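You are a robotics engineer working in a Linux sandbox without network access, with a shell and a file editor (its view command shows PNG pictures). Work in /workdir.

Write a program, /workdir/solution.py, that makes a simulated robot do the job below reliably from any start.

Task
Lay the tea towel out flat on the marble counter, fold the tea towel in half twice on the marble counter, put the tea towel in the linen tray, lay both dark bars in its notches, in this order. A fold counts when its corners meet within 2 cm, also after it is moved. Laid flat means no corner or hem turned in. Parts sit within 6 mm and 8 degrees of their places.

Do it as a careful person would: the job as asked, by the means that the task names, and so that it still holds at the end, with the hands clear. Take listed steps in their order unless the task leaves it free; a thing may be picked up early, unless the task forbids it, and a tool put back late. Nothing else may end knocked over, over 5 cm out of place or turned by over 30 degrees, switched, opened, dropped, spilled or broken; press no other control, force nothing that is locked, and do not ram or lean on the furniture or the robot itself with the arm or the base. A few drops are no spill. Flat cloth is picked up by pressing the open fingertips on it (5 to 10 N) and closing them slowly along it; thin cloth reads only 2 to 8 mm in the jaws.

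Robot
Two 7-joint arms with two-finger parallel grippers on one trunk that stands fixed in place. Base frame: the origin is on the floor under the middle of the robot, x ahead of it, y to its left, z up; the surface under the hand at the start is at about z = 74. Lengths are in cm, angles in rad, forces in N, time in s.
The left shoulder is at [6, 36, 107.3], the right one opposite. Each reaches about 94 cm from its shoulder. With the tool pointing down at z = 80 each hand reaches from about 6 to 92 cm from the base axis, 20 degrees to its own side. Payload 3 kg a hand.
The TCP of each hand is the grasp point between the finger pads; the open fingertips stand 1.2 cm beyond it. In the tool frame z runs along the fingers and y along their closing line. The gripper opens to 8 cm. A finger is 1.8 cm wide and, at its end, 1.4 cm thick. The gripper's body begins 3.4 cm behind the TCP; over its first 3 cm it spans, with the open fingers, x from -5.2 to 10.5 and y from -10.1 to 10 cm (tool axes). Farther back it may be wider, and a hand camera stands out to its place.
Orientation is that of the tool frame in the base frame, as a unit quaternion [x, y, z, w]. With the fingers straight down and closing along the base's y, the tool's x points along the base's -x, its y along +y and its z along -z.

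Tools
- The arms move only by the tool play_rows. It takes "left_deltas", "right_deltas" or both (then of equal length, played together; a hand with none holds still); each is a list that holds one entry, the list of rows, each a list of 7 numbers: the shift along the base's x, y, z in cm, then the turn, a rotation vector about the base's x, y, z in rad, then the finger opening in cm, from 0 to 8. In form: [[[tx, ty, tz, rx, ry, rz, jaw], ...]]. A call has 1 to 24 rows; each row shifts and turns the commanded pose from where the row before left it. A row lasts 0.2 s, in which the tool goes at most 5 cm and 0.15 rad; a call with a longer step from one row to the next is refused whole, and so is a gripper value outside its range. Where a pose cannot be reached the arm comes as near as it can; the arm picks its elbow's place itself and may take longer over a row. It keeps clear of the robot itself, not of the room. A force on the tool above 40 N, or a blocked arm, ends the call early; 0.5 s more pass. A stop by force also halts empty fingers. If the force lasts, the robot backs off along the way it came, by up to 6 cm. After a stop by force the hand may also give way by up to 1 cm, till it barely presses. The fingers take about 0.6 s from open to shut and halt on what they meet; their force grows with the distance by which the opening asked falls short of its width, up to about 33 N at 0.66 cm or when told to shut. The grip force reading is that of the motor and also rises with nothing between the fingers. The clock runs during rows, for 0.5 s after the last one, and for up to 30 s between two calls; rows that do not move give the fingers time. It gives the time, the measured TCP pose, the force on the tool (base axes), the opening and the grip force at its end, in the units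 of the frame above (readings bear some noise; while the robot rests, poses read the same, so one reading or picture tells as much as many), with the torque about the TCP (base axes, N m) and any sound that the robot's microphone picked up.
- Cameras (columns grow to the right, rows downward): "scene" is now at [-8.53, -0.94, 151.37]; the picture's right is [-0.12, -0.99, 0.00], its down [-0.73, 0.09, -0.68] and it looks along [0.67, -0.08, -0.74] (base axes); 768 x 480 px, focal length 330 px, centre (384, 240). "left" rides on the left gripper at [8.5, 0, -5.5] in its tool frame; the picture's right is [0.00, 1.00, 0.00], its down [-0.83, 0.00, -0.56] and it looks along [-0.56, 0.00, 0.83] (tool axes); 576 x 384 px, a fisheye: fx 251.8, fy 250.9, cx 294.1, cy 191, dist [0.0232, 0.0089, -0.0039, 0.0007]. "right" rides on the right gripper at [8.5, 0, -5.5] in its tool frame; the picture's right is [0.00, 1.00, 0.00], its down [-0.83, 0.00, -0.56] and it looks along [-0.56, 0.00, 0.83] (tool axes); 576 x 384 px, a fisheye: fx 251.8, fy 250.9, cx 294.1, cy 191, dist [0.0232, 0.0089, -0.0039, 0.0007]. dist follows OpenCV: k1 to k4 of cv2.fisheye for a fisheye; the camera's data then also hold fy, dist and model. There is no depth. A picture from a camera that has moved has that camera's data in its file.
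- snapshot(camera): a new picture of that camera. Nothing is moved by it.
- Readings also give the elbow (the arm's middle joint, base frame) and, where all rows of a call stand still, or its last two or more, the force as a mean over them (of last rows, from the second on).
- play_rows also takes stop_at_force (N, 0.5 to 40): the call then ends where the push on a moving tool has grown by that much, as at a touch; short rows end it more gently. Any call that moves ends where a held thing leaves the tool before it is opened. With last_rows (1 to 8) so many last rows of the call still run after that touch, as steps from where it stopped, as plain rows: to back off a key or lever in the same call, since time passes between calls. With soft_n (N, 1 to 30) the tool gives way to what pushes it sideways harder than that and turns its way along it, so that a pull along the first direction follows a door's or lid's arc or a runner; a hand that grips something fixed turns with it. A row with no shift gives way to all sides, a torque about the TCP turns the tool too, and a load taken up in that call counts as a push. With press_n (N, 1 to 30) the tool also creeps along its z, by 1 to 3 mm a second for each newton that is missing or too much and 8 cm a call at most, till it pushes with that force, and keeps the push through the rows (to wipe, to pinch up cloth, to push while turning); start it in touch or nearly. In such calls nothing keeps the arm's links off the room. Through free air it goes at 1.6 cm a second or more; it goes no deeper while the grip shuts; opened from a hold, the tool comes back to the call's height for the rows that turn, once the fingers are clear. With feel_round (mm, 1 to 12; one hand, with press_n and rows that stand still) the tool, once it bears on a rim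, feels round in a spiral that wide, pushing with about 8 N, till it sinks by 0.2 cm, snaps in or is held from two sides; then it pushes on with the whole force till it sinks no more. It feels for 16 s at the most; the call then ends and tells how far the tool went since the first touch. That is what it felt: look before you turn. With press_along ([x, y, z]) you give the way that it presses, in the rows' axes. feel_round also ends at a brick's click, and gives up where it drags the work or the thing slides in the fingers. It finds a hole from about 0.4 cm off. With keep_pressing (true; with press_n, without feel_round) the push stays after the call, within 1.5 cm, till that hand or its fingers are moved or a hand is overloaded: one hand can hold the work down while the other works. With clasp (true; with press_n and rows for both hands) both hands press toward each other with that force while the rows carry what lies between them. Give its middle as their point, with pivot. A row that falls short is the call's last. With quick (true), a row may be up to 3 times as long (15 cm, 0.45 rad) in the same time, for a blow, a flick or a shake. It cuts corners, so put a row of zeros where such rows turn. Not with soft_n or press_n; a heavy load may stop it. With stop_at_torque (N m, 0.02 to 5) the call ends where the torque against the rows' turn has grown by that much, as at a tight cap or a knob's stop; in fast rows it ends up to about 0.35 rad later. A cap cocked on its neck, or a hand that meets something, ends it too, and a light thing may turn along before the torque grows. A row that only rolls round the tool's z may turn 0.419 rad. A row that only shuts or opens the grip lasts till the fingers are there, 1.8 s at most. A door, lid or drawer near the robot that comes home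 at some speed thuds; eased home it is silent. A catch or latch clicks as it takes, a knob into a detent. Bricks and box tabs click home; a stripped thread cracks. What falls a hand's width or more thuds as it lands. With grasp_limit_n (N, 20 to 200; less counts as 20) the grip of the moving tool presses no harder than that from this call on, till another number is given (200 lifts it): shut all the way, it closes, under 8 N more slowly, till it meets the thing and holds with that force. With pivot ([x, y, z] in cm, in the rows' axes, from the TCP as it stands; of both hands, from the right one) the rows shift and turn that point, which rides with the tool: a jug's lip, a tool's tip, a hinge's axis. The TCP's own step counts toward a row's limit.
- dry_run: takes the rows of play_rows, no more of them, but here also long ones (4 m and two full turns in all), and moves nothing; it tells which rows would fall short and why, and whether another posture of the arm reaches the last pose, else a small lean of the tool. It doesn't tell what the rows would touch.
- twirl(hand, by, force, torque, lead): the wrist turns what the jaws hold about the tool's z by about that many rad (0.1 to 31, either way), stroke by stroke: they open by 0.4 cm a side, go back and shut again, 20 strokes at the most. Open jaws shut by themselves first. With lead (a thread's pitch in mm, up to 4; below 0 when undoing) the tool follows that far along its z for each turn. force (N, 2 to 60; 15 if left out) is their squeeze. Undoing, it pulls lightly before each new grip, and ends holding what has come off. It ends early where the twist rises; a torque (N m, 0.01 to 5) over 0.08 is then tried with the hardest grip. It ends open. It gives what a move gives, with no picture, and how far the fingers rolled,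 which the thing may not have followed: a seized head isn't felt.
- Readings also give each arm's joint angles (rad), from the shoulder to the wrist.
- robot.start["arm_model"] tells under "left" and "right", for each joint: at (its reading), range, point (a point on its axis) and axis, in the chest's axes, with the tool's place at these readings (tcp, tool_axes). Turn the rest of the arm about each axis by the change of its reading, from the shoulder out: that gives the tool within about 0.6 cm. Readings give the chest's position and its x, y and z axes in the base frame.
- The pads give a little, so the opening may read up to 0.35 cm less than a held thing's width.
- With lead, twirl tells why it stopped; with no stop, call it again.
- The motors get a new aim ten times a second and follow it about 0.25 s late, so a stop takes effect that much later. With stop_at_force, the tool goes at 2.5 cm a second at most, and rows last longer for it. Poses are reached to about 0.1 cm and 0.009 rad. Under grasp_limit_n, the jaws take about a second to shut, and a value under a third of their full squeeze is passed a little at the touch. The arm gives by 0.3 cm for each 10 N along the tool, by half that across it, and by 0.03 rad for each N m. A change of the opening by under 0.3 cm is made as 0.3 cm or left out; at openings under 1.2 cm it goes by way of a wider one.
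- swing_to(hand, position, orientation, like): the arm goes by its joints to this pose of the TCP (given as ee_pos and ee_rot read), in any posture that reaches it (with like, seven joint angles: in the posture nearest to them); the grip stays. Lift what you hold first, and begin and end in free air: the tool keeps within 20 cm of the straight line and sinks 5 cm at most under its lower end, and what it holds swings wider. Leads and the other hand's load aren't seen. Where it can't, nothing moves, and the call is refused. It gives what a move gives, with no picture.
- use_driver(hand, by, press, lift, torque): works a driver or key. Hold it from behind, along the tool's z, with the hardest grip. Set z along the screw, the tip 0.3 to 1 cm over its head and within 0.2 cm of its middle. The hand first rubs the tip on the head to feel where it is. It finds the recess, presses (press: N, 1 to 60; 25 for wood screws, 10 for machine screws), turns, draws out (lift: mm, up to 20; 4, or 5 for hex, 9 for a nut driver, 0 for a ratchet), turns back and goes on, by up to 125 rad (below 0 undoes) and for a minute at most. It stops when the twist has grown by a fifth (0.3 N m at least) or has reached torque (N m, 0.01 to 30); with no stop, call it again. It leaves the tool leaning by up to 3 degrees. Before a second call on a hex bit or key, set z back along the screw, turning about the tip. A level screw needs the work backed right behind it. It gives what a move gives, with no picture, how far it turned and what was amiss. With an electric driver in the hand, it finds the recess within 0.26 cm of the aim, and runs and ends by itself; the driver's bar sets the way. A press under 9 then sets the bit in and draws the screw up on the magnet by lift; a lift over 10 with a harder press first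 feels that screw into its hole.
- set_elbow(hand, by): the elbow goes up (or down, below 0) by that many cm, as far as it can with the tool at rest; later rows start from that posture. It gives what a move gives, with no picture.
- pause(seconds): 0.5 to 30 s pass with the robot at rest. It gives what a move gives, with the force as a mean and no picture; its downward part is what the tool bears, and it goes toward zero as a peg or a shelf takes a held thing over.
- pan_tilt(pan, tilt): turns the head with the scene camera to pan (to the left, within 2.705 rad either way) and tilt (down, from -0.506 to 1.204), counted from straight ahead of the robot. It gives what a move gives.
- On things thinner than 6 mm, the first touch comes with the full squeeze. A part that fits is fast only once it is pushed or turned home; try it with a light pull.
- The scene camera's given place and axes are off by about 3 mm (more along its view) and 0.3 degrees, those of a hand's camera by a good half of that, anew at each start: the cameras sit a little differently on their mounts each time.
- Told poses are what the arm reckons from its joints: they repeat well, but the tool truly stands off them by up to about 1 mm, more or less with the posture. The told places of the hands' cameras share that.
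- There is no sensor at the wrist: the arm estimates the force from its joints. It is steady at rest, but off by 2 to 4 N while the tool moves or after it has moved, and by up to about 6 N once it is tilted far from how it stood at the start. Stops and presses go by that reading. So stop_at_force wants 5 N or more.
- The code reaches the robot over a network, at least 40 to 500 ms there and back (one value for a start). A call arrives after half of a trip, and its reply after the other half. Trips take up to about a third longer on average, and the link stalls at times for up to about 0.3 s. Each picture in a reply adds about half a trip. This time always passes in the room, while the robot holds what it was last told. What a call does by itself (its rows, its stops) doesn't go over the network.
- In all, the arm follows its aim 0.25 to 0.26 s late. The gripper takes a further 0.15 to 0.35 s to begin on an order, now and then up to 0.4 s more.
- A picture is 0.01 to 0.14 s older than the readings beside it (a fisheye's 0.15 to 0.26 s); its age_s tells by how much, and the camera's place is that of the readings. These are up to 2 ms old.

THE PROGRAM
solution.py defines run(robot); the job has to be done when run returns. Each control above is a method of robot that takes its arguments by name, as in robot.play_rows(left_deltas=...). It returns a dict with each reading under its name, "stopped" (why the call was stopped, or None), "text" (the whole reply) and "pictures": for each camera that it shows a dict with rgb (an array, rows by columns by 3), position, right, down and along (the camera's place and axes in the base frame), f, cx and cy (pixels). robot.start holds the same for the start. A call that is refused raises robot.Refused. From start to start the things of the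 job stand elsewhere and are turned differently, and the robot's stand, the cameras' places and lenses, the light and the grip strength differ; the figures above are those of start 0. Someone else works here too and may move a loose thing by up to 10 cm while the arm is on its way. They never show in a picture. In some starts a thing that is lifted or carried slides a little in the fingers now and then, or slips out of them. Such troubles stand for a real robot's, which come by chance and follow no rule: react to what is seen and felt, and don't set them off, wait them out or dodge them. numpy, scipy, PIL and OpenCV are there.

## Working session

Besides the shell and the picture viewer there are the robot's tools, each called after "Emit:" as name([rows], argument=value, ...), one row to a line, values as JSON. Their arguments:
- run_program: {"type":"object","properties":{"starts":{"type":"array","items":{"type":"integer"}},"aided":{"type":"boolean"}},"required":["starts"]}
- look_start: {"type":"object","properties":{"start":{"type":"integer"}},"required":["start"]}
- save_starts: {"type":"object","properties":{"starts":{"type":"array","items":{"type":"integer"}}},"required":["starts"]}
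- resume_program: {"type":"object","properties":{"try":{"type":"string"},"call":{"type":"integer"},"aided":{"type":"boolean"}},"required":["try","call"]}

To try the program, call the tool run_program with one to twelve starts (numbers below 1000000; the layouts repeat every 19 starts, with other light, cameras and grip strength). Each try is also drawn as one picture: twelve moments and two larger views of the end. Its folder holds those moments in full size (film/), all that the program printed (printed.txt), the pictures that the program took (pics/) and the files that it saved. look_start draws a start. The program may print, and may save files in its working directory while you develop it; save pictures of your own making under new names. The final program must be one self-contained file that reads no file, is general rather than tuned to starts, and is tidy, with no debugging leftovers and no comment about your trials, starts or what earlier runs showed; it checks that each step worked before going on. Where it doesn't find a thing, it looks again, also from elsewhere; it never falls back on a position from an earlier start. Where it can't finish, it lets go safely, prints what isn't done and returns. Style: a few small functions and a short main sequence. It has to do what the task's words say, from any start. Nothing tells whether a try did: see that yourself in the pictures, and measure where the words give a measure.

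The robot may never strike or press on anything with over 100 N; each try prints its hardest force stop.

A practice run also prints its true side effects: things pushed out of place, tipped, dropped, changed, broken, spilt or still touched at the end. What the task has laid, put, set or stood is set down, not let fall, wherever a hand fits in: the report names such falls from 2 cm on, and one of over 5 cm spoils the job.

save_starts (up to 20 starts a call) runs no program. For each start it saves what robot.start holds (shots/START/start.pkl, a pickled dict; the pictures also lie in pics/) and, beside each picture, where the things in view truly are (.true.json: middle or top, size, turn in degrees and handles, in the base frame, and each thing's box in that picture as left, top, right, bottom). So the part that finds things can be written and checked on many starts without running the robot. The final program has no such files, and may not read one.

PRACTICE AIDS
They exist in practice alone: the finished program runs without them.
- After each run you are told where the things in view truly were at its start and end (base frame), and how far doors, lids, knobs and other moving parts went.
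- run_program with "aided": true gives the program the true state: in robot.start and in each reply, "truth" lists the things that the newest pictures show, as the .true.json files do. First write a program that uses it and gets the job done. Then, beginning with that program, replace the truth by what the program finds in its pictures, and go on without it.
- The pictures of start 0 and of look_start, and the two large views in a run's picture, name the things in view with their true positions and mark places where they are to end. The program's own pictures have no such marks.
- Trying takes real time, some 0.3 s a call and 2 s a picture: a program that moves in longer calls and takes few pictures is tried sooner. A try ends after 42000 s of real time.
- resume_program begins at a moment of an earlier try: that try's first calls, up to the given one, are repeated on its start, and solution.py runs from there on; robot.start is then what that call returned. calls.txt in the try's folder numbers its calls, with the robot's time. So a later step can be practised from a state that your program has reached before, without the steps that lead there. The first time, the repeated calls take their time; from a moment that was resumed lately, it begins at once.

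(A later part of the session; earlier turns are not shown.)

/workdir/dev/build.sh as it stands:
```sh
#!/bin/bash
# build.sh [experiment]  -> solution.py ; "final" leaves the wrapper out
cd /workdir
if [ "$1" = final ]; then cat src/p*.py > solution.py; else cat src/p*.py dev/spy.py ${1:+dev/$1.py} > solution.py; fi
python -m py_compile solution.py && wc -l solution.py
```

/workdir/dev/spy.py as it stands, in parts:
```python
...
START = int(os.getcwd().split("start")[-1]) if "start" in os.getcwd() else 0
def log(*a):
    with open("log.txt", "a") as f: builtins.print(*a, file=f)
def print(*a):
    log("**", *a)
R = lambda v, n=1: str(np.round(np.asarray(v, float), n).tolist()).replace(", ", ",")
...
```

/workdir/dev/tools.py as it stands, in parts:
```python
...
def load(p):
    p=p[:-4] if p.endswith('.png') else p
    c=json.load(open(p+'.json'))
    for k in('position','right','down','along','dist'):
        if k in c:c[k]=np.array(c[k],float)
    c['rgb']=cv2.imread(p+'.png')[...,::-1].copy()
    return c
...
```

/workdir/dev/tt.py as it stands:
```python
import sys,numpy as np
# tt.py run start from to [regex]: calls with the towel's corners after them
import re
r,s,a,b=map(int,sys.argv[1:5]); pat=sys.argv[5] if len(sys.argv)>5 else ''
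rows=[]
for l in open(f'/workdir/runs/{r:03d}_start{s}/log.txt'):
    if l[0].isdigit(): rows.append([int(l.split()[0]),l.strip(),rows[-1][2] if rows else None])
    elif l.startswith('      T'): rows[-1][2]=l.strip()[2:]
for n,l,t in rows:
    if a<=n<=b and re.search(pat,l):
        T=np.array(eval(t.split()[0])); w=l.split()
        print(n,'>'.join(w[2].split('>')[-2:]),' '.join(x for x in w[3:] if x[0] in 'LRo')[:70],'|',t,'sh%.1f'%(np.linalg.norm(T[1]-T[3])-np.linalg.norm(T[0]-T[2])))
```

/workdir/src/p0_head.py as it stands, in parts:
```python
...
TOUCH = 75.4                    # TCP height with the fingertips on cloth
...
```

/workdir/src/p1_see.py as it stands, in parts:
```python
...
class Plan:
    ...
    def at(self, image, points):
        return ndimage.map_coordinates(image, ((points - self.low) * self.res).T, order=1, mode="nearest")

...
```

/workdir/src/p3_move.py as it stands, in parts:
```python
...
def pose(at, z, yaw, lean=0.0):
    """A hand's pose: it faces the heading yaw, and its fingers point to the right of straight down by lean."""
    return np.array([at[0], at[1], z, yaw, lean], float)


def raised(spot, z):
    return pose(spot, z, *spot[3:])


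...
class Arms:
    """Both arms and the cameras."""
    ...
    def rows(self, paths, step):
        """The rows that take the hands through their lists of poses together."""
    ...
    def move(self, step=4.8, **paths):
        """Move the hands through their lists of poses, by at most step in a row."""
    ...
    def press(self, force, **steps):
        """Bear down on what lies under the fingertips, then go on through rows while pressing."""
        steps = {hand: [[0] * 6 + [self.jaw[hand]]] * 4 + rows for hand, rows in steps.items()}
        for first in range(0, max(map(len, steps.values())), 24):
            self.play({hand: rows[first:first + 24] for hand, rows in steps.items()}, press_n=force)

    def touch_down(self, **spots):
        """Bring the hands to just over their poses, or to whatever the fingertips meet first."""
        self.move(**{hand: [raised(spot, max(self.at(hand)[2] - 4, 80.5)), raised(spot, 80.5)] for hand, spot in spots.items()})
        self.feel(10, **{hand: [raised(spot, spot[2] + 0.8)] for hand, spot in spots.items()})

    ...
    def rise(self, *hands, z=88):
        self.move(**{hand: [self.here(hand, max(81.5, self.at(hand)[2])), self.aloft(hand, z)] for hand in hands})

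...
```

```bash
cd /workdir && for i in 1 2 3 4 5 6 7 8 9 10 11 12 13 14; do echo "=== x$i"; head -c 1500 dev/x$i.py; done | cut -c1-170 | head -230
```

```text
=== x1
CLEAR, SPAN, TRIES, INSET, HEM_DEPTH = 0.10, 41.2, 3, 1.7, 2.7
LAY = [(76.2, 0), (77, 20)][START % 2]
SLIP = START % 3 > 0
FOLD1 = [(13.5, 90.5, 0), (6.5, 83.5, 0), (2.4, 76.4, 0)] if SLIP else [(13.5, 90.5, -10), (6.5, 83.5, -20), (2.2, 76.6, -20)]
FOLD2 = [(22, 94.5), (8, 83), (2.6, 76.8)]
def trial(robot):
    arms = Arms(robot)
    site = survey(arms); print(np.round(site, 1), LAY, SLIP)
    near = spread(arms, site); print("FLAT")
    fold_again(arms, site, *fold_once(arms, site, near))
=== x2
CLEAR, SPAN, TRIES = 0.092, 41.5, 4
#        width inside tilt sweep last
V = {"A": (4.4, .2, 0, 0, 1.4), "B": (6, 1, 0, 0, 1.4), "C": (6, 1, 2, 1, 1.4), "D": (5, 3, 0, 0, 1.4), "E": (5.5, .75, 0, 0, 0), "F": (5, 1, 2.5, 0, 1.4)}
def trial(robot):
    arms = Arms(robot)
    site = survey(arms)
    arms.move(right=[parked(site, "right")])
    c = find_corners(view(arms, site, "left", site.lane + 12))[0]
    for n in range(9):
        name = "ABCDEF"[(n + START) % 6]; w, inside, tilt, sweep, last = V[name]
        arms.jaw["left"] = w
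        arms.move(left=[hem_pose("left", c, 87)])
        cloth = Cloth(arms.look("left"), site)
        T = np.array([t for t in robot.truth if t["name"] == "tea towel"][0]["own_corners"])[0]
        c = fit_corner(cloth, T[:2], *c[1:4])
        spot = pose(c.at + 1.8 * c.long + inside * c.short, 76.1, wrist_turn("left", heading(c.long)))
        rows = arms.rows({"left": [raised(spot, 78.5)]}, 4)["left"]
        twist = np.r_[-left_of(c.short), 0] * np.radians(tilt) / 2
        rows += [[0, 0, -1.4, *twist, w], [0, 0, -1.0, *twist, w]]
        arms.play({"left": rows})
        widths = np.linspace(w, last, round((w - last) / .7) + 1)[1:]
        d = c.short * sweep * (w - last) / 2 / len(widths)
        stop = arms.play({"left": [[0] * 6 + [w]] * 4 + [[*d, 0, 0, 0, 0, j] for j in widths]}, press_n=7)
        z, f, t0 = arms.at("left")[2], arms.state["left_force"][2], arms.state["t"]
        try:
            arms.grip(left=0); o1 = arms.opening("=== x3
CLEAR, SPAN, TRIES, INSET, HEM_DEPTH = 0.10, 41.0, 3, 1.7, 2.7
def T(robot): return np.array([t for t in robot.truth if t["name"] == "tea towel"][0]["own_corners"])
def tell(robot, tag):
    t = T(robot); top = [x for x in robot.truth if x["name"] == "tea towel"][0]["top_z"]
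    builtins.print(tag, "L", np.round(t[0] - t[3], 1), "R", np.round(t[1] - t[2], 1), "far", t[3][0], t[2][0], "top", top)
def spinch(arms, depth, width, **edges):
    arms.jaw.update(dict.fromkeys(edges, width))
    arms.move(**{h: [over(h, e._replace(at=e.at + (depth - width / 2) * e.inward), z) for z in (78.5, 77.1, 76.1)] for h, e in edges.items()})
    widths = np.linspace(width, 1.4, round((width - 1.4) / .7) + 1)[1:]
    arms.play({h: [[0] * 6 + [width]] * 4 + [[0] * 6 + [w] for w in widths] for h in edges}, press_n=7)
    arms.grip(0, *edges)
def trial(robot):
    arms = Arms(robot); site = Site(45.2, 51.2, 84.5, 14.2)
    arms.jaw.update(left=5, right=5)
    E = {"left": Edge(np.array([47.0, 34.3]), way(-90), way(0)), "right": Edge(np.array([47.0, -6.4]), way(90), way(0))}
    arms.move(**{h: [over(h, e, 86)] for h, e in E.items()})
    spinch(arms, *V["pinch"], **E)
    t = T(robot); builtins.print("held", arms.opening("left"), arms.opening("right"), t[0] - arms.at("left"), t[1] - arms.at("right"))
    y, x = (arms.at("left")[1] + arms.at("right")[1]) / 2, site.front + 4
    span = arms.at("left")[1] - arms.at("right")[1] - 0.5
    arms.move(step=2.5, **abreast(y, span, (x - 1, 82, 0), (x, 96, 0=== x4
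CLEAR, SPAN, TRIES, INSET, HEM_DEPTH = 0.10, 41.0, 3, 1.7, 2.7
def T(robot): return np.array([t for t in robot.truth if t["name"] == "tea towel"][0]["own_corners"])
def tell(robot, tag):
    t = T(robot); top = [x for x in robot.truth if x["name"] == "tea towel"][0]["top_z"]
    builtins.print(tag, "L", np.round(t[0] - t[3], 1), "R", np.round(t[1] - t[2], 1), "far", t[3][0], t[2][0], "top", top)
def spinch(arms, depth, width, **edges):
    arms.jaw.update(dict.fromkeys(edges, width))
    arms.move(**{h: [over(h, e._replace(at=e.at + (depth - width / 2) * e.inward), z) for z in (78.5, 77.1, 76.1)] for h, e in edges.items()})
    widths = np.linspace(width, 1.4, round((width - 1.4) / .7) + 1)[1:]
    arms.play({h: [[0] * 6 + [width]] * 4 + [[0] * 6 + [w] for w in widths] for h in edges}, press_n=7)
    arms.grip(0, *edges)
def tell2(robot, tag):
    t = T(robot); builtins.print(tag, np.round(t - t[2], 1).tolist(), t[2])
def trial(robot):
    arms = Arms(robot); site = Site(45.2, 51.2, 84.5, 14.2)
    w = V["w"]; arms.jaw.update(left=w, right=w)
    l, r = np.array([81.7 - 17.5, 35.7]), np.array([81.9 - 17.5, -9.3]); along = unit(r - l); on = left_of(along)
    E = {"left": Edge(l + V["inset"] * along, along, on), "right": Edge(r - V["inset"] * along, -along, on)}
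    arms.move(**{h: [over(h, e, 84)] for h, e in E.items()})
    spinch(arms, w / 2, w, **E)
    t = T(robot); builtins.print("held", arms.opening("left"), arms.opening("right"), (t[[0, 3]] - arms.at("left"))[:, 0], (t=== x5
CLEAR, SPAN, TRIES, INSET, HEM_DEPTH = 0.10, 41.0, 3, 1.7, 2.7
def T(robot): return np.array([t for t in robot.truth if t["name"] == "tea towel"][0]["own_corners"])
def tell(robot, tag):
    t = T(robot); top = [x for x in robot.truth if x["name"] == "tea towel"][0]["top_z"]
    builtins.print(tag, "L", np.round(t[0] - t[3], 1), "R", np.round(t[1] - t[2], 1), "far", t[3][0], t[2][0], "top", top)
def spinch(arms, depth, width, **edges):
    arms.jaw.update(dict.fromkeys(edges, width))
    arms.move(**{h: [over(h, e._replace(at=e.at + (depth - width / 2) * e.inward), z) for z in (78.5, 77.1, 76.1)] for h, e in edges.items()})
    widths = np.linspace(width, 1.4, round((width - 1.4) / .7) + 1)[1:]
    arms.play({h: [[0] * 6 + [width]] * 4 + [[0] * 6 + [w] for w in widths] for h in edges}, press_n=7)
    arms.grip(0, *edges)
def tell2(robot, tag):
    t = T(robot); builtins.print(tag, np.round(t - t[2], 1).tolist(), t[2])
def shape(robot, tag):
    t = T(robot); d = lambda i, j: round(np.linalg.norm(t[i] - t[j]), 1)
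    builtins.print(tag, t.tolist(), "long", d(0, 1), d(3, 2), "short", d(0, 3), d(1, 2), "diag", d(0, 2), d(1, 3))
def mpinch(arms, w, **spots):
    arms.jaw.update(dict.fromkeys(spots, w))
    arms.move(**{h: [raised(s, z) for z in (78.5, 77.1, 76.2)] for h, s in spots.items()})
    widths = np.linspace(w, 1.4, round((w - 1.4) / .7) + 1)[1:]
    arms.play({h: [[0] * 6 + [w]] * 4 + [[0] * 6 + [j] for j in widths] for h in spots}, press_n=7, press_along=[0, 0, -1])
   === x6
CLEAR, SPAN, TRIES, INSET, HEM_DEPTH = 0.10, 41.0, 3, 1.7, 2.7
def T(robot): return np.array([t for t in robot.truth if t["name"] == "tea towel"][0]["own_corners"])
def tell(robot, tag):
    t = T(robot); top = [x for x in robot.truth if x["name"] == "tea towel"][0]["top_z"]
    builtins.print(tag, "L", np.round(t[0] - t[3], 1), "R", np.round(t[1] - t[2], 1), "far", t[3][0], t[2][0], "top", top)
def spinch(arms, depth, width, **edges):
    arms.jaw.update(dict.fromkeys(edges, width))
    arms.move(**{h: [over(h, e._replace(at=e.at + (depth - width / 2) * e.inward), z) for z in (78.5, 77.1, 76.1)] for h, e in edges.items()})
    widths = np.linspace(width, 1.4, round((width - 1.4) / .7) + 1)[1:]
    arms.play({h: [[0] * 6 + [width]] * 4 + [[0] * 6 + [w] for w in widths] for h in edges}, press_n=7)
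    arms.grip(0, *edges)
def tell2(robot, tag):
    t = T(robot); builtins.print(tag, np.round(t - t[2], 1).tolist(), t[2])
def shape(robot, tag):
    t = T(robot); d = lambda i, j: round(np.linalg.norm(t[i] - t[j]), 1)
    builtins.print(tag, t.tolist(), "long", d(0, 1), d(3, 2), "short", d(0, 3), d(1, 2), "diag", d(0, 2), d(1, 3))
def mpinch(arms, w, **spots):
    arms.jaw.update(dict.fromkeys(spots, w))
    arms.move(**{h: [raised(s, z) for z in (78.5, 77.1, 76.2)] for h, s in spots.items()})
    widths = np.linspace(w, 1.4, round((w - 1.4) / .7) + 1)[1:]
    arms.play({h: [[0] * 6 + [w]] * 4 + [[0] * 6 + [j] for j in widths] for h in spots}, press_n=7, press_along=[0, 0, -1])
   === x7
CLEAR, SPAN, TRIES, INSET, HEM_DEPTH = 0.10, 41.0, 3, 1.7, 2.7
def T(robot): return np.array([t for t in robot.truth if t["name"] == "tea towel"][0]["own_corners"])
def tell2(robot, tag):
    t = T(robot); builtins.print(tag, np.round(t - t[2], 1).tolist(), t[2])
def mpinch(arms, w, force=7, **spots):
    arms.jaw.update(dict.fromkeys(spots, w))
    arms.move(**{h: [raised(s, z) for z in (78.5, 77.1, 76.2)] for h, s in spots.items()})
    widths = np.linspace(w, 1.4, round((w - 1.4) / .7) + 1)[1:]
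    arms.play({h: [[0] * 6 + [w]] * 4 + [[0] * 6 + [j] for j in widths] for h in spots}, press_n=force, press_along=[0, 0, -1])
    arms.grip(0, *spots)
def trial(robot):
    arms = Arms(robot); site = Site(45.2, 51.2, 84.5, 14.2); F = site.front
    t = T(robot)[:, :2]; l, r = (t[0] + t[3]) / 2, (t[1] + t[2]) / 2; along = unit(r - l); on = left_of(along); m = (l + r) / 2
    w, G = V["w"], V["hands"]; arms.jaw.update(dict.fromkeys(G, w))
    P = lambda dy, z: {h: pose(m - g[0] * on + (0, dy), z, heading(on) + g[1], g[2]) for h, g in G.items()}
    go = lambda *pts, step=2.5: arms.move(step=step, **{h: [P(*p)[h] for p in pts] for h in G})
    if len(G) == 2: arms.move(left=[pose(m + (-2, 10), 92, -135), P(0, 88)["left"]], right=[pose(m - (12, 25), 92, 45), P(-20, 88)["right"]])
    else: arms.move(left=[arms.here("left", 95), parked(site, "left")], right=[arms.here("right", 92), P(0, 90)["right"]])
    go((0, 86), step=4.8)
    mpinch(arms, w, V["f"], **P(0, 0))
    builtins.print("=== x8
CLEAR, SPAN, TRIES, INSET, HEM_DEPTH = 0.10, 41.0, 3, 1.7, 2.7
def T(robot): return np.array([t for t in robot.truth if t["name"] == "tea towel"][0]["own_corners"])
def tell2(robot, tag):
    t = T(robot); builtins.print(tag, np.round(t - t[2], 1).tolist(), t[2])
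def mpinch(arms, w, force=7, **spots):
    arms.jaw.update(dict.fromkeys(spots, w))
    arms.move(**{h: [raised(s, z) for z in (78.5, 77.1, 76.2)] for h, s in spots.items()})
    widths = np.linspace(w, 1.4, round((w - 1.4) / .7) + 1)[1:]
    arms.play({h: [[0] * 6 + [w]] * 4 + [[0] * 6 + [j] for j in widths] for h in spots}, press_n=force, press_along=[0, 0, -1])
    arms.grip(0, *spots)
def trial(robot):
    arms = Arms(robot); site = Site(45.2, 51.2, 84.5, 14.2); F = site.front
    t = T(robot)[:, :2]; l, r = (t[0] + t[3]) / 2, (t[1] + t[2]) / 2; along = unit(r - l); on = left_of(along)
    w, (a, b) = V["w"], V["at"]; m = (l + r) / 2 - (a + b) / 2 * on + V["off"] * along; half = (b - a) / 2; arms.jaw.update(left=w, right=w); A = heading(on)
    def P(at, z, angle): return {"left": pose(at + half * way(angle), z, angle - 180, -V["lean"][0]), "right": pose(at - half * way(angle), z, angle, V["lean"][1])}
    go = lambda *pts, step=2.5: arms.move(step=step, **{h: [P(*p)[h] for p in pts] for h in HANDS})
    arms.move(left=[pose(m + (4, 10), 92, -135), P(m, 88, A)["left"]], right=[pose(m - (4, 25), 92, 45), P(m - (0, 20), 88, A)["right"]])
    go((m, 86, A), step=4.8)
    mpinch(arms, w, V["f"], **P(m, 0, A))
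    bui=== x9
CLEAR, SPAN, TRIES, INSET, HEM_DEPTH = 0.10, 41.0, 3, 1.7, 2.7
def T(robot): return np.array([t for t in robot.truth if t["name"] == "tea towel"][0]["own_corners"])
def trial(robot):
    arms = Arms(robot); S = {"left": 1, "right": -1}; K = {"left": [0, 3], "right": [1, 2]}
    arms.move(left=[pose((57, 36), 88, 0)], right=[pose((57, -9), 88, 0)])
    for depth, w, force, step, static in V["list"]:
        t = T(robot); arms.jaw.update(left=w, right=w)
        c = {h: np.array([t[K[h], 0].mean() - V["x"], t[K[h], 1].mean() - S[h] * (depth - w / 2)]) for h in HANDS}
        pro = [round(S[h] * (t[K[h][0], 1] - t[K[h][1], 1]), 1) for h in HANDS]
        arms.move(**{h: [pose(c[h], z, 0) for z in (78.5, 77.1, 76.2)] for h in HANDS})
        widths = np.linspace(w, 1.4, round((w - 1.4) / step) + 1); d = (widths[0] - widths[1]) / 2 * static
        arms.play({h: [[0] * 6 + [w]] * 4 + [[0, -S[h] * d, 0, 0, 0, 0, j] for j in widths[1:]] for h in HANDS}, press_n=force)
        arms.grip(0, *HANDS); o = [arms.opening(h) for h in HANDS]; p = {h: arms.at(h)[:2] for h in HANDS}
        try: arms.move(step=2.5, **{h: [pose(p[h] - (0, S[h] * 3), 80, 0), pose(p[h] - (0, S[h] * 5), 86, 0)] for h in HANDS})
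        except Trouble as e: builtins.print("lost")
        t = T(robot); builtins.print((depth, w, force, step, static), "lower out", pro, "o", o, [arms.opening(h) for h in HANDS], "z low/up", [(t[K[h], 2] - 74).round(1).
        arms.look("left"); arms.look("righ=== x10
CLEAR, SPAN, TRIES, INSET, HEM_DEPTH = 0.10, 41.0, 3, 1.7, 2.7
def T(robot): return np.array([t for t in robot.truth if t["name"] == "tea towel"][0]["own_corners"])
def tell2(robot, tag):
    t = T(robot); builtins.print(tag, np.round(t - t[2], 1).tolist(), t[2], [x for x in robot.truth if x["name"] == "tea towel"][0]["top_z"])
def sweep(arms, hand, edge, depth, w, force=10, step=.5):
    arms.jaw[hand] = w
    arms.move(**{hand: [over(hand, edge._replace(at=edge.at + (depth - w / 2) * edge.inward), z) for z in (79.5, 77.6, 76.2)]})
    widths = np.linspace(w, 1.4, round((w - 1.4) / step) + 1); d = (widths[0] - widths[1]) / 2
    arms.play({hand: [[0] * 6 + [w]] * 4 + [[*edge.inward * d, 0, 0, 0, 0, j] for j in widths[1:]]}, press_n=force)
    arms.grip(0, hand)
def transfer(robot, arms, site, side):
    t = T(robot)[:, :2].mean(0); edge = Edge(t + (-8.5, side * 22), way(0), way(-90 * side))
    arms.move(left=[arms.here("left", 100), parked(site, "left")]); arms.jaw["right"] = 8
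    arms.move(right=[over("right", edge, 90)]); arms.look("right")
    sweep(arms, "right", edge, V["depth"], V["tw"]); tell2(robot, "scooped")
    p = arms.at("right"); m = 22.5 - abs(T(robot)[:, 1].mean() - p[1]); o = arms.opening("right"); tx, ty = 73.5, -37
    arms.move(step=2.5, right=[pose(p, 80, 0), pose(p - (0, side * 4, 0), 91, 0), pose(p - (0, side * 8, 0), 100, 0)]); tell2(robot, "hang3"); arms.look("right")
    builtins.print("held", o, arms.opening("right"), "m", m, "length", (arms.at("=== x11
CLEAR, SPAN, TRIES, INSET, HEM_DEPTH = 0.10, 41.0, 3, 1.7, 2.7
def T(robot): return np.array([t for t in robot.truth if t["name"] == "tea towel"][0]["own_corners"])
def tell2(robot, tag):
    t = T(robot); builtins.print(tag, np.round(t - t[2], 1).tolist(), t[2], [x for x in robot.truth if x["name"] == "tea towel"][0]["top_z"])
def sweep(arms, hand, edge, depth, w, force=10, step=.5):
    arms.jaw[hand] = w
    arms.move(**{hand: [over(hand, edge._replace(at=edge.at + (depth - w / 2) * edge.inward), z) for z in (79.5, 77.6, 76.2)]})
    widths = np.linspace(w, 1.4, round((w - 1.4) / step) + 1); d = (widths[0] - widths[1]) / 2
    arms.play({hand: [[0] * 6 + [w]] * 4 + [[*edge.inward * d, 0, 0, 0, 0, j] for j in widths[1:]]}, press_n=force)
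    arms.grip(0, hand)
def trial(robot):
    arms = Arms(robot); side = 1
    t = T(robot)[:, :2].mean(0); edge = Edge(t + (-V["x"], side * 22), way(0), way(-90 * side))
    sweep(arms, "right", edge, V["depth"], V["tw"], V["f"]); arms.look("right")
    p = arms.at("right"); o = arms.opening("right"); tx, ty = 73.5, -37
    arms.move(step=2.5, right=[pose(p, 80, 0), pose(p - (0, side * 4, 0), 91, 0), pose(p - (0, side * 8, 0), 100, 0)]); arms.rest(.5); tell2(robot, "hang3"); arms.look("r
    L = (arms.at("right") - T(robot))[:, 2]; builtins.print("held", o, arms.opening("right"), "length", L)
    zt = 75.2 + L.mean(); yaw = 90 * side; x = tx + 17; lean, z = V["end"]
    arms.move(step=3, right=[pose((tx + 8, ty + 14), 101, yaw, 20), p=== x12
CLEAR, SPAN, TRIES, INSET, HEM_DEPTH = 0.10, 41.0, 3, 1.7, 2.7
def dry(robot, arms, **paths):
    rows = {h: [] for h in paths}
    for h, path in paths.items():
        start, turn = arms.here(h), arms.turn(h)
        for end in path:
            rows[h] += list(arms.leg(h, start, turn, end, 3)); start, turn = end, orientation(h, end)
    try: r = robot.r.dry_run(**{h + "_deltas": [np.array(r).tolist()] for h, r in rows.items()})
    except robot.Refused as e: return "refused " + str(e)[:80]
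    return r["text"]
def trial(robot):
```

```bash
cd /workdir && for d in runs/0{26,27,28,29,30,31,32,33,34}_start10; do echo "== $d"; cut -c1-220 $d/printed.txt | head -14; done; cat dev/tools.py | head -60; cat dev/ed.py
```

```text
== runs/026_start10
held [0.22] [ 22.  -21.4 -21.4  21.1]
part [[9.4, 22.0, -6.8], [9.6, -21.2, -7.5], [10.4, -20.0, -6.8], [10.2, 19.6, -6.5]]
== runs/027_start10
held [0.55, 0.41] [ 20.7 -20.5 -20.9  20.2]
hang [[10.8, 2.2, -23.0], [11.5, -0.8, -22.1], [12.7, -0.8, -22.0], [11.2, 3.1, -22.1]]
down2 [[-1.2, 2.8, 1.5], [-1.9, 1.2, 0.5], [0.0, 0.0, 0.0], [-1.4, 2.5, 1.6]] [66.3 18.1 74.3]
up2 [[-1.2, 2.8, 1.5], [-1.9, 1.2, 0.5], [0.0, 0.0, 0.0], [-1.4, 2.5, 1.6]] [66.3 18.1 74.3]
== runs/028_start10
held [0.34, 0.43] [ 20.6 -20.2 -19.6  20.1]
hang [[14.1, 0.5, -23.0], [14.2, -1.3, -22.4], [16.8, -2.0, -20.9], [14.6, 1.1, -22.1]]
== runs/029_start10
held [0.41, 0.48] [ 19.5 -19.5 -19.8  19.1]
hang [[12.8, 2.6, -21.4], [13.1, 1.6, -20.7], [13.4, 1.1, -21.2], [13.1, 3.2, -20.7]]
== runs/030_start10
held [0.55, 0.41] [ 20.  -19.  -18.6  19.5]
hang [[-1.6, 12.3, -21.6], [0.2, 12.5, -21.2], [-0.5, 14.6, -19.4], [-2.7, 13.1, -20.5]]
down2 [[2.0, -3.5, 0.0], [2.1, -2.8, 0.0], [0.0, 0.0, 0.0], [-1.1, -2.5, 0.0]] [67.2 18.  74.1]
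up2 [[2.0, -3.6, 0.0], [2.1, -2.9, 0.0], [0.0, 0.0, 0.0], [-1.1, -2.6, 0.0]] [67.2 18.1 74.1]
== runs/031_start10
held [0.46, 0.48] [ 20.1 -18.9 -19.3  19.7]
hang [[-2.5, 13.5, -22.1], [-1.4, 13.7, -21.5], [-1.2, 14.9, -21.0], [-3.1, 14.7, -20.8]]
down2 [[0.1, -1.4, 0.0], [0.2, -1.2, 0.1], [0.0, 0.0, 0.0], [-2.4, -0.5, 0.0]] [68.5 16.9 74.1]
up2 [[0.1, -1.4, 0.0], [0.2, -1.2, 0.1], [0.0, 0.0, 0.0], [-2.4, -0.5, 0.0]] [68.4 16.9 74.1]
== runs/032_start10
(3, 5, 14, 0.5, 0) lower out [np.float64(0.5), np.float64(-0.5)] o [0.74, 0.65] [0.36, 0.19] z low/up [[8.9, 8.6], [0.1, 7.3]]
lost
(3, 5, 7, 0.5, 1) lower out [np.float64(0.3), np.float64(-0.6)] o [0.48, 0.79] [0.46, 0.19] z low/up [[3.3, 3.9], [0.1, 4.9]]
(3, 5, 14, 0.5, 1) lower out [np.float64(0.0), np.float64(-0.7)] o [0.65, 0.26] [0.5, 0.24] z low/up [[5.5, 7.2], [0.1, 9.3]]
(3.6, 5.6, 10, 0.5, 1) lower out [np.float64(0.6), np.float64(-1.1)] o [0.58, 0.55] [0.5, 0.26] z low/up [[8.8, 7.3], [0.6, 11.6]]
(4.2, 3.4, 14, 0.4, 0) lower out [np.float64(2.5), np.float64(-1.9)] o [0.6, 0.22] [0.19, 0.19] z low/up [[1.0, 1.8], [0.1, 1.3]]
[[65.8, 49.4, 75.0], [65.6, 6.1, 74.1], [60.0, 5.2, 74.3], [57.2, 41.0, 74.2]]
== runs/033_start10
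lifted [[-3.7, 27.6, 14.5], [-0.5, 0.4, -0.1], [0.0, 0.0, 0.0], [-2.6, 26.9, 14.2]] [66.2 -8.9 74.2] 91.4
0.48 0.48
down2 [[-4.2, 7.0, 3.5], [-0.5, 0.5, -0.4], [0.0, 0.0, 0.0], [-1.6, 5.6, 3.3]] [66.2 -9.3 74.5] 78.6
up2 [[-0.8, 0.3, 0.8], [-0.5, 0.4, -0.1], [0.0, 0.0, 0.0], [-0.2, 0.3, 0.5]] [66.2 -9.4 74.2] 76.0
scooped [[-0.9, 0.4, 0.8], [-0.5, 0.3, -0.1], [0.0, 0.0, 0.0], [-0.3, 0.3, 0.5]] [66.3 -8.9 74.2] 77.1
hang3 [[0.8, -2.2, 1.9], [-1.0, 0.8, -0.1], [0.0, 0.0, 0.0], [-0.3, -1.7, 0.3]] [64.   0.6 78.9] 100.9
held 0.7 0.62 m 5.399999999999999 length [18.51 20.31 20.31 20.11]
behind [[5.0, -0.6, -0.3], [-1.5, -1.2, -0.5], [0.0, 0.0, 0.0], [1.8, -0.5, -0.5]] [ 91.1 -29.8  74.6] 93.6
up3 [[-1.6, 0.3, -0.5], [0.4, -1.1, -0.6], [0.0, 0.0, 0.0], [0.0, -1.0, 0.3]] [ 86.3 -28.8  75.5] 77.4
== runs/034_start10
hang3 [[1.4, -5.2, 2.2], [-1.9, 3.9, -0.3], [0.0, 0.0, 0.0], [2.1, -3.8, 0.9]] [62.8  2.7 77.3] 100.4
held 0.67 0.31 length [19.88 22.38 22.08 21.08]
behind [[5.4, 1.9, 2.4], [-2.0, -1.6, -0.2], [0.0, 0.0, 0.0], [4.0, 2.2, 0.9]] [ 89.9 -32.7  74.5] 97.5
down [[-1.9, 5.2, 0.2], [-0.4, -3.3, 0.0], [0.0, 0.0, 0.0], [-0.7, 4.8, 0.1]] [ 84.4 -33.2  74.9] 78.3
up3 [[-1.7, 5.1, 0.2], [-0.4, -3.3, 0.0], [0.0, 0.0, 0.0], [-0.6, 4.7, 0.0]] [ 83.8 -33.2  74.9] 79.2
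import cv2,numpy as np,json,pickle,glob,os,sys
def proj(c,P):
    d=np.asarray(P,float)-c['position']
    x,y,z=d@c['right'],d@c['down'],d@c['along']
    if 'dist' in c:
        r=np.maximum(np.hypot(x,y),1e-9);th=np.arctan2(r,z);k=c['dist']
        td=th*(1+k[0]*th**2+k[1]*th**4+k[2]*th**6+k[3]*th**8)
        return np.stack([c['cx']+c['f']*td*x/r,c['cy']+c['fy']*td*y/r],-1)
    return np.stack([c['cx']+c['f']*x/z,c['cy']+c['f']*y/z],-1)
def load(p):
    p=p[:-4] if p.endswith('.png') else p
    c=json.load(open(p+'.json'))
    for k in('position','right','down','along','dist'):
        if k in c:c[k]=np.array(c[k],float)
    c['rgb']=cv2.imread(p+'.png')[...,::-1].copy()
    return c
def top(c,x0,x1,y0,y1,s,z=74.1):
    X,Y=np.meshgrid(x1-np.arange(int((x1-x0)*s))/s,y1-np.arange(int((y1-y0)*s))/s,indexing='ij')
    uv=proj(c,np.stack([X,Y,np.full_like(X,z)],-1)).astype('f')
    return cv2.remap(c['rgb'][...,::-1].copy(),uv[...,0],uv[...,1],cv2.INTER_CUBIC)
def truth(i,name):
    out=[]
    for c in('scene','left','right'):
        for x in json.load(open(f'/workdir/shots/{i}/pics/000_{c}.true.json'))['things']:
            x.pop('box',None)
            if x['name']==name and x not in out: out.append(x)
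    return out
def grid(ims,n):
    h=max(i.shape[0] for i in ims);w=max(i.shape[1] for i in ims)
    ims=[cv2.copyMakeBorder(i,0,h-i.shape[0],0,w-i.shape[1],0) for i in ims]
    while len(ims)%n: ims.append(ims[0]*0)
    return np.vstack([np.hstack(ims[i:i+n]) for i in range(0,len(ims),n)])
def picpath(spec):
    """'14.1.8' -> picture of call 8 in run 14, start 1"""
    r,s,c=map(int,spec.split('.')); d=f'/workdir/runs/{r:03d}_start{s}'
    looks=[int(l.split()[0]) for l in open(d+'/log.txt') if '>look ' in l or ' look ' in l]
    ps=sorted((p for p in glob.glob(d+'/pics/*.png') if not os.path.basename(p).startswith('000')),key=lambda p:int(os.path.basename(p).split('_')[0]))
    return ps[len(ps)-len(looks)+looks.index(c)]
def true_corners(spec):
    r,s,c=map(int,spec.split('.')); T=None; seen=False
    for l in open(f'/workdir/runs/{r:03d}_start{s}/log.txt'):
        if l[0].isdigit():
            if seen: break
            seen=int(l.split()[0])==c
        if l.startswith('      T'): T=np.array(eval(l.split()[1]))
    return T
def layout(i):
    t=truth(i%19,'marble counter')[0]['top']; return t[0]-29.5,t[1]
def survey_white(spec,cam):
    r,s,c=map(int,spec.split('.'))
    ds=[d for d in sorted(glob.glob(f'/workdir/runs/*_start{s}')) if int(os.path.basename(d)[:3])<=r and glob.glob(d+f'/pics/00[45]_{cam}.png')]
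    return load(glob.glob(ds[-1]+f'/pics/00[45]_{cam}.png')[0])['rgb']
import re
class Src:
    def __init__(s,name): s.p='/workdir/src/'+name+'.py'; s.t=open(s.p).read()
    def __enter__(s): return s
    def __exit__(s,*e):
        if not e[0]: open(s.p,'w').write(s.t.rstrip('\n')+'\n')
    def swap(s,name,new):
        i=s.t.index('\ndef '+name+'(')+1; j=s.t.find('\n\n\n',i); j=len(s.t) if j<0 else j+3
        s.t=s.t[:i]+(new.strip('\n')+'\n\n\n' if new else '')+s.t[j:]
    def method(s,name,new):
        i=s.t.index('\n    def '+name+'(')+1; j=s.t.find('\n\n    def ',i); j=len(s.t) if j<0 else j+2
        s.t=s.t[:i]+(new.strip('\n')+'\n\n' if new else '')+s.t[j:]
    def sub(s,a,b,n=1):
        assert s.t.count(a)>=1 and (n==0 or s.t.count(a)==n),(a,s.t.count(a)); s.t=s.t.replace(a,b)
```

```bash
cd /workdir && grep -n "STOP" runs/04[2-7]_start*/log.txt | grep -v "touch_down>feel\|lay_diagonal>feel\|lay_flat>feel\|seat_bar>feel\|left the tool" | cut -c1-230 | sed 's/runs\///; s/\/log.txt:[0-9]*:/ /' | head -70
```

```text
042_start0 102 [254] spread>put_down>move L[58.3,36.4,101.0] F[0,2,0] o0.18 STOP stopped in row 2 (left hand): the arm was blocked (hand on the other a
042_start0 159 [378] lay_bars>move_bar>take_bar>feel R[56.4,-46.9,76.6] F[-1,1,3] o3.11 STOP stopped in row 8 (right hand): the force on the tool changed by as muc
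042_start0 167 [392] lay_bars>move_bar>take_bar>feel R[56.3,-47.0,76.4] F[0,0,2] o3.13 STOP stopped in row 8 (right hand): the force on the tool changed by as muc
042_start0 175 [406] lay_bars>move_bar>take_bar>feel R[56.3,-46.9,76.4] F[-1,1,3] o3.07 STOP stopped in row 8 (right hand): the force on the tool changed by as muc
042_start0 183 [420] lay_bars>move_bar>take_bar>feel R[56.3,-47.0,76.3] F[0,1,2] o3.15 STOP stopped in row 8 (right hand): the force on the tool changed by as muc
042_start10 297 [728] lay_bars>move_bar>take_bar>feel R[56.0,-28.5,76.8] F[0,0,-1] o3.07 STOP stopped in row 8 (right hand): the force on the tool changed by as muc
042_start13 255 [722] lay_bars>move_bar>take_bar>feel R[57.3,-30.7,76.8] F[-3,-2,1] o3.11 STOP stopped in row 8 (right hand): the force on the tool changed by as muc
042_start13 263 [738] lay_bars>move_bar>take_bar>feel R[57.4,-30.7,76.8] F[-2,-1,3] o3.11 STOP stopped in row 8 (right hand): the force on the tool changed by as muc
042_start13 271 [756] lay_bars>move_bar>take_bar>feel R[57.3,-30.6,76.8] F[-1,0,1] o3.15 STOP stopped in row 7 (right hand): the force on the tool changed by as muc
042_start13 279 [772] lay_bars>move_bar>take_bar>feel R[57.4,-30.6,76.8] F[-4,-2,0] o3.15 STOP stopped in row 8 (right hand): the force on the tool changed by as muc
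042_start14 152 [418] spread>put_down>move L[58.6,47.5,101.2] F[-1,1,-2] o0.22 STOP stopped in row 4 (right hand): the force on the tool passed its limit 
042_start14 166 [460] lay_bars>move_bar>take_bar>feel R[50.3,-26.7,76.8] F[-1,1,-2] o3.15 STOP stopped in row 8 (right hand): the force on the tool changed by as muc
042_start14 206 [545] lay_bars>move_bar>feel R[54.6,-31.3,75.7] F[-1,0,0] o1.52 STOP stopped in row 13 (right hand): the force on the tool changed by as mu
042_start14 235 [608] lay_bars>move_bar>feel R[54.7,-30.6,75.7] F[0,1,-1] o1.52 STOP stopped in row 13 (right hand): the force on the tool changed by as mu
042_start14 264 [671] lay_bars>move_bar>feel R[54.7,-30.5,75.6] F[1,0,-2] o1.52 STOP stopped in row 13 (right hand): the force on the tool changed by as mu
042_start15 145 [378] spread>put_down>move L[63.7,46.6,101.1] F[-1,-1,-1] o0.26 STOP stopped in row 4 (right hand): the force on the tool passed its limit 
042_start4 172 [419] lay_bars>move_bar>take_bar>feel R[51.3,-41.7,76.3] F[-2,-1,2] o3.1 STOP stopped in row 8 (right hand): the force on the tool changed by as muc
042_start4 180 [436] lay_bars>move_bar>take_bar>feel R[51.2,-42.0,76.2] F[-4,0,2] o3.07 STOP stopped in row 8 (right hand): the force on the tool changed by as muc
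042_start6 236 [553] lay_bars>move_bar>feel R[49.7,-52.1,75.7] F[1,0,0] o1.51 STOP stopped in row 14 (right hand): the force on the tool changed by as mu
042_start9 14 [20] spread>spread_by_corner>pinch>grip L[37.9,32.5,75.4] F[-1,0,6] o0.66 STOP stopped in row 1 (left hand): the force on the tool passed its limit a
042_start9 81 [178] spread>spread_by_corner>pinch>press L[35.9,37.9,75.4] F[0,-2,1] o1.83 STOP stopped in row 12 (left hand): the force on the tool passed its limit 
043_start101 262 [628] lay_bars>fetch_bar>move_bar>feel R[44.9,-49.3,75.4] F[-2,3,2] o1.53 STOP stopped in row 14 (right hand): the force on the tool changed by as mu
043_start102 245 [634] lay_bars>fetch_bar>move_bar>take_bar>feel R[34.4,-50.1,76.8] F[-1,1,2] o3.08 STOP stopped in row 7 (right hand): the force on the tool changed by as muc
043_start106 76 [179] spread>spread>spread_by_corner><genexpr>>move L[47.0,-2.9,87.5] F[1,0,1] o5.96 STOP stopped in row 18 (right hand): the force on the tool passed its limit
043_start106 84 [203] spread>spread>spread_by_corner><genexpr>>move L[47.2,-2.8,87.4] F[2,0,2] o5.96 STOP stopped in row 18 (left hand): the force on the tool passed its limit 
043_start106 92 [226] spread>spread>spread_by_corner><genexpr>>move L[46.9,-2.9,87.4] F[1,0,2] o5.98 STOP stopped in row 18 (right hand): the force on the tool passed its limit
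043_start106 100 [249] spread>spread>spread_by_corner><genexpr>>move L[47.0,-2.8,87.4] F[0,2,3] o5.96 STOP stopped in row 18 (right hand): the force on the tool passed its limit
043_start106 108 [273] spread>spread>spread_by_corner><genexpr>>move L[46.9,-2.9,87.4] F[0,3,3] o6.01 STOP stopped in row 18 (left hand): the force on the tool passed its limit 
044_start102 100 [216] lay_bars>fetch_bar>move_bar>take_bar>feel R[34.4,-50.1,76.8] F[0,-1,1] o3.12 STOP stopped in row 7 (right hand): the force on the tool changed by as muc
044_start104 19 [30] spread>spread_by_corner><genexpr>>pinch>press L[39.4,31.3,75.5] F[0,2,-1] o1.06 STOP stopped in row 10 (left hand): the force on the tool passed its limit 
044_start105 104 [212] lay_bars>fetch_bar>move_bar>take_bar>feel R[47.8,-31.2,76.9] F[1,-1,2] o3.11 STOP stopped in row 7 (right hand): the force on the tool changed by as muc
044_start105 125 [248] lay_bars>fetch_bar>move_bar>take_bar>feel R[55.2,-25.3,76.0] F[0,-1,-1] o3.07 STOP stopped in row 9 (right hand): the force on the tool changed by as muc
044_start105 147 [288] lay_bars>fetch_bar>move_bar>feel R[55.3,-25.4,75.9] F[-1,-1,2] o1.51 STOP stopped in row 14 (right hand): the force on the tool changed by as mu
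046_start25 117 [251] lay_bars>fetch_bar>move_bar>take_bar>feel R[61.6,-46.1,79.3] F[-5,1,-2] o3.08 STOP stopped in row 7 (right hand): the force on the tool changed by as muc
046_start28 17 [28] spread>spread_by_corner><genexpr>>draw_in>stroke>press L[41.4,31.5,75.5] F[3,-1,0] o0.0 STOP stopped in row 8 (left hand): the force on the tool passed its limit a
046_start28 23 [42] spread>spread_by_corner><genexpr>>pinch>press L[38.9,31.5,75.4] F[2,0,2] o1.43 STOP stopped in row 10 (left hand): the force on the tool passed its limit 
046_start28 116 [283] spread>spread_by_corner><genexpr>>draw_in>stroke>press L[39.0,36.6,75.4] F[2,0,1] o0.0 STOP stopped in row 6 (left hand): the force on the tool passed its limit a
046_start28 126 [305] spread>spread_by_corner>pinch_flap>pinch_tip>pinch>press L[38.4,39.6,75.4] F[3,0,3] o4.86 STOP stopped in row 5 (left hand): the force on the tool passed its limit a
046_start28 192 [479] lay_bars>fetch_bar>move_bar>take_bar>feel R[39.1,-29.9,76.9] F[0,0,0] o3.13 STOP stopped in row 8 (right hand): the force on the tool changed by as muc
047_start39 59 [149] spread>smooth>slide_sheet>stroke>rise>move L[37.3,32.5,75.4] F[0,-1,14] o8.0 R[37.3,4.6,75.4] F[0,0,1] o8.0 STOP stopped in row 1 (left hand): the force on the tool passed its limit a
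047_start45 212 [551] spread>spread_by_corner>lay_flat>release>rise>move L[35.7,28.3,79.7] F[-1,-2,0] o4.95 R[35.7,-12.4,79.9] F[-2,0,1] o4.97 STOP stopped in row 1 (left hand): the arm was blocked (arm near the r
047_start45 214 [553] spread>put_down>release>rise>move L[35.7,28.3,79.7] F[-2,-2,0] o3.95 R[35.7,-12.4,79.9] F[-2,0,1] o3.98 STOP stopped in row 1 (left hand): the arm was blocked (arm near the robot'
047_start47 53 [119] spread>spread_by_corner><genexpr>>draw_in>stroke>rise>move L[42.7,28.9,75.4] F[0,0,3] o0.0 STOP stopped in row 1 (left hand): the force on the tool passed its limit a
047_start47 63 [138] spread>spread_by_corner><genexpr>>draw_in>stroke>press L[41.5,29.7,75.4] F[1,-2,3] o0.0 STOP stopped in row 6 (left hand): the force on the tool passed its limit a
047_start47 108 [255] spread>spread_by_corner><genexpr>>pinch>press L[38.2,33.3,75.4] F[0,0,2] o1.28 STOP stopped in row 11 (left hand): the force on the tool passed its limit 
047_start52 222 [456] spread>spread_by_corner>pinch_flap>pinch_tip>pinch>press L[60.2,51.9,75.2] F[0,0,1] o4.45 STOP stopped in row 7 (left hand): the force on the tool passed its limit a
047_start52 275 [581] spread>spread_by_corner>pinch_tail>pinch_tip>pinch>press R[64.3,30.9,77.2] F[2,3,2] o4.24 STOP stopped in row 7 (right hand): the force on the tool passed its limit 
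047_start52 285 [600] spread>put_down>move L[59.3,38.9,86.3] F[0,0,1] o0.13 STOP stopped in row 12 (left hand): the force on the tool passed its limit 
047_start52 287 [603] spread>put_down>release>rise>move L[59.8,39.3,88.6] F[2,0,1] o4.03 R[64.2,30.9,81.4] F[3,2,4] o4.01 STOP stopped in row 3 (right hand): the force on the tool passed its limit 
047_start53 66 [150] spread>spread_by_corner>pinch_tail>pinch_tip>pinch>press R[66.8,26.1,77.1] F[3,3,2] o6.15 STOP stopped in row 7 (right hand): the force on the tool passed its limit 
```

```bash
cd /workdir && ls runs/047_start39; sed -n '55,62p' runs/047_start39/calls.txt | cut -c1-400; python3 dev/tt.py 47 39 54 62; python3 - <<'E'
import pickle,numpy as np
s=pickle.load(open('shots/1/start.pkl','rb'))
print(s.keys())
for j in s['arm_model']['left'] if isinstance(s['arm_model']['left'],list) else s['arm_model']['left'].items(): print(j)
E
```

```text
calls.txt
film
film.png
log.txt
pics
printed.txt
solution.py
55 139.1 s play_rows
56 141.1 s play_rows
57 143.7 s play_rows
58 148.0 s play_rows
59 149.2 s play_rows
60 155.1 s play_rows
61 156.9 s play_rows
62 159.3 s play_rows
54 see_cloth>look  | [[36.4,40.4,75.1],[37.5,-4.0,74.9],[66.9,-3.5,74.1],[70.6,40.7,74.8]] 0.95 76.7 sh2.2
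55 stroke>move L[43.3,31.7,88.0] o8.0 R[44.3,3.7,88.0] o8.0 | [[36.4,40.4,75.1],[37.5,-4.0,74.9],[66.9,-3.5,74.1],[70.6,40.7,74.8]] 0.95 76.7 sh2.2
56 touch_down>move L[43.3,31.6,80.6] o8.0 R[44.4,3.7,80.5] o8.0 | [[36.4,40.4,75.1],[37.5,-4.0,74.9],[66.9,-3.5,74.1],[70.6,40.7,74.8]] 0.95 76.7 sh2.2
57 touch_down>feel L[43.4,31.8,76.2] o8.0 R[44.5,3.7,76.1] o8.0 | [[36.4,40.4,75.1],[37.5,-4.0,74.9],[66.9,-3.5,74.1],[70.6,40.7,74.8]] 0.95 76.7 sh2.2
58 stroke>press L[37.4,32.5,75.4] o8.0 R[37.4,4.6,75.4] o8.0 | [[32.9,41.1,70.3],[34.2,-2.9,69.7],[65.4,-4.3,74.1],[64.9,40.8,74.8]] 0.89 74.8 sh-2.3
59 rise>move L[37.3,32.5,75.4] o8.0 R[37.3,4.6,75.4] o8.0 on | [[33.1,41.3,70.2],[33.7,-2.8,69.7],[65.3,-4.2,74.1],[64.7,40.9,74.8]] 0.89 74.8 sh-2.1
60 release>grip L[37.4,32.5,75.4] o4.03 R[37.4,4.6,75.4] o4.02 | [[31.1,40.0,71.3],[33.3,-1.9,69.8],[65.3,-4.3,74.1],[64.6,40.9,74.8]] 0.88 75.1 sh-2.8
61 rise>move L[38.0,32.6,88.0] o4.02 R[38.0,4.5,88.0] o4.0 | [[32.9,40.8,69.8],[33.8,-2.6,69.5],[65.3,-4.3,74.1],[64.6,40.9,74.8]] 0.88 74.9 sh-2.1
62 overview>move R[45.2,-25.4,104.0] o4.0 | [[32.7,40.8,69.8],[33.8,-2.6,69.5],[65.3,-4.3,74.1],[64.6,40.9,74.8]] 0.88 74.9 sh-2.3
dict_keys(['stopped', 'text', 't', 'left_ee_pos', 'left_ee_rot', 'left_force', 'left_moment', 'left_opening', 'left_grip_force', 'left_joint angles', 'left_elbow', 'right_ee_pos', 'right_ee_rot', 'right_force', 'right_moment', 'right_opening', 'right_grip_force', 'right_joint angles', 'right_elbow', 'chest position', 'chest axes', 'head pan, tilt', 'pictures', 'arm_model'])
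('at', [0.11484, -0.04102, 0.04259, 2.17573, -0.00035, 1.00775, 0.15882])
('range', [[-2.86234, 2.86234], [-1.72788, 1.72788], [-2.86234, 2.86234], [0.10472, 3.03687], [-2.86234, 2.86234], [-0.57596, 3.12414], [-3.64774, 2.07694]])
('point', [[6.0, 36.0, 0.0], [6.0, 36.0, 0.0], [4.71, 36.15, 31.57], [12.85, 34.86, 31.91], [49.27, 29.1, 18.36], [49.27, 29.1, 18.36], [57.95, 27.75, 7.65]])
('axis', [[0.0, 0.0, -1.0], [0.1146, 0.9934, 0.0], [0.0407, -0.0047, -0.9992], [0.1567, 0.9876, 0.0017], [-0.8348, 0.1315, 0.5346], [0.1569, 0.9876, 0.002], [0.0006, -0.0021, 1.0]])
('slides', [False, False, False, False, False, False, False])
('tcp', [57.94, 27.77, -2.35])
('tool_axes', [[-1.0, -0.0014, 0.0006], [-0.0014, 1.0, 0.0021], [-0.0006, 0.0021, -1.0]])
```

```bash
cd /workdir && cp -r src old/src_1900 && cat > dev/c1.py <<'E'
TILT = [0, 8, 15][(START // 19) % 3]
_orientation = orientation
def orientation(hand, spot):
    return Rotation.from_euler("y", TILT * (spot[2] < 90), degrees=True) * _orientation(hand, spot)
def trial(robot):
    arms = Arms(robot)
    def tell(tag):
        s = arms.state; log("   J", tag, R(s["left_joint angles"], 2), R(s["left_elbow"]), s["stopped"] or "")
    arms.move(right=[pose((50, -30), 104, 0)])
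    for a, b, jaw, yaw in (((44, 44), (37.4, 44), 8, 0), ((43.4, 31.7), (37.4, 32.5), 8, 0), ((38, 29), (42.7, 29), 0, 0), ((38.2, 36), (38.2, 36), 4.8, -60), ((38.2, 33), (38.2, 33), 4.8, -120),
                           ((40, 30), (40, 30), 4.8, -90), ((42, 30), (42, 30), 4.8, -90), ((44, 30), (44, 30), 4.8, -90), ((37.4, 20), (42, 20), 0, 0)):
        try:
            arms.jaw["left"] = jaw
            start, end = pose(a, TOUCH, yaw), pose(b, TOUCH, yaw)
            arms.move(left=[raised(start, 88)]); tell("hover")
            arms.touch_down(left=start); tell("down")
            if a == b: arms.press(10, left=[[0] * 6 + [w] for w in (4.2, 3.6, 3, 2.4, 1.8, 1.4)]); arms.jaw["left"] = 1.4
            else: arms.press(10, **arms.rows({"left": [raised(end, arms.at("left")[2])]}, 0.6))
            tell("pressed")
            arms.rise("left"); tell("risen")
        except Trouble as t:
            tell("trouble")
            with suppress(Trouble): arms.rise("left")
E
dev/build.sh c1
```

```text
1307 solution.py
```

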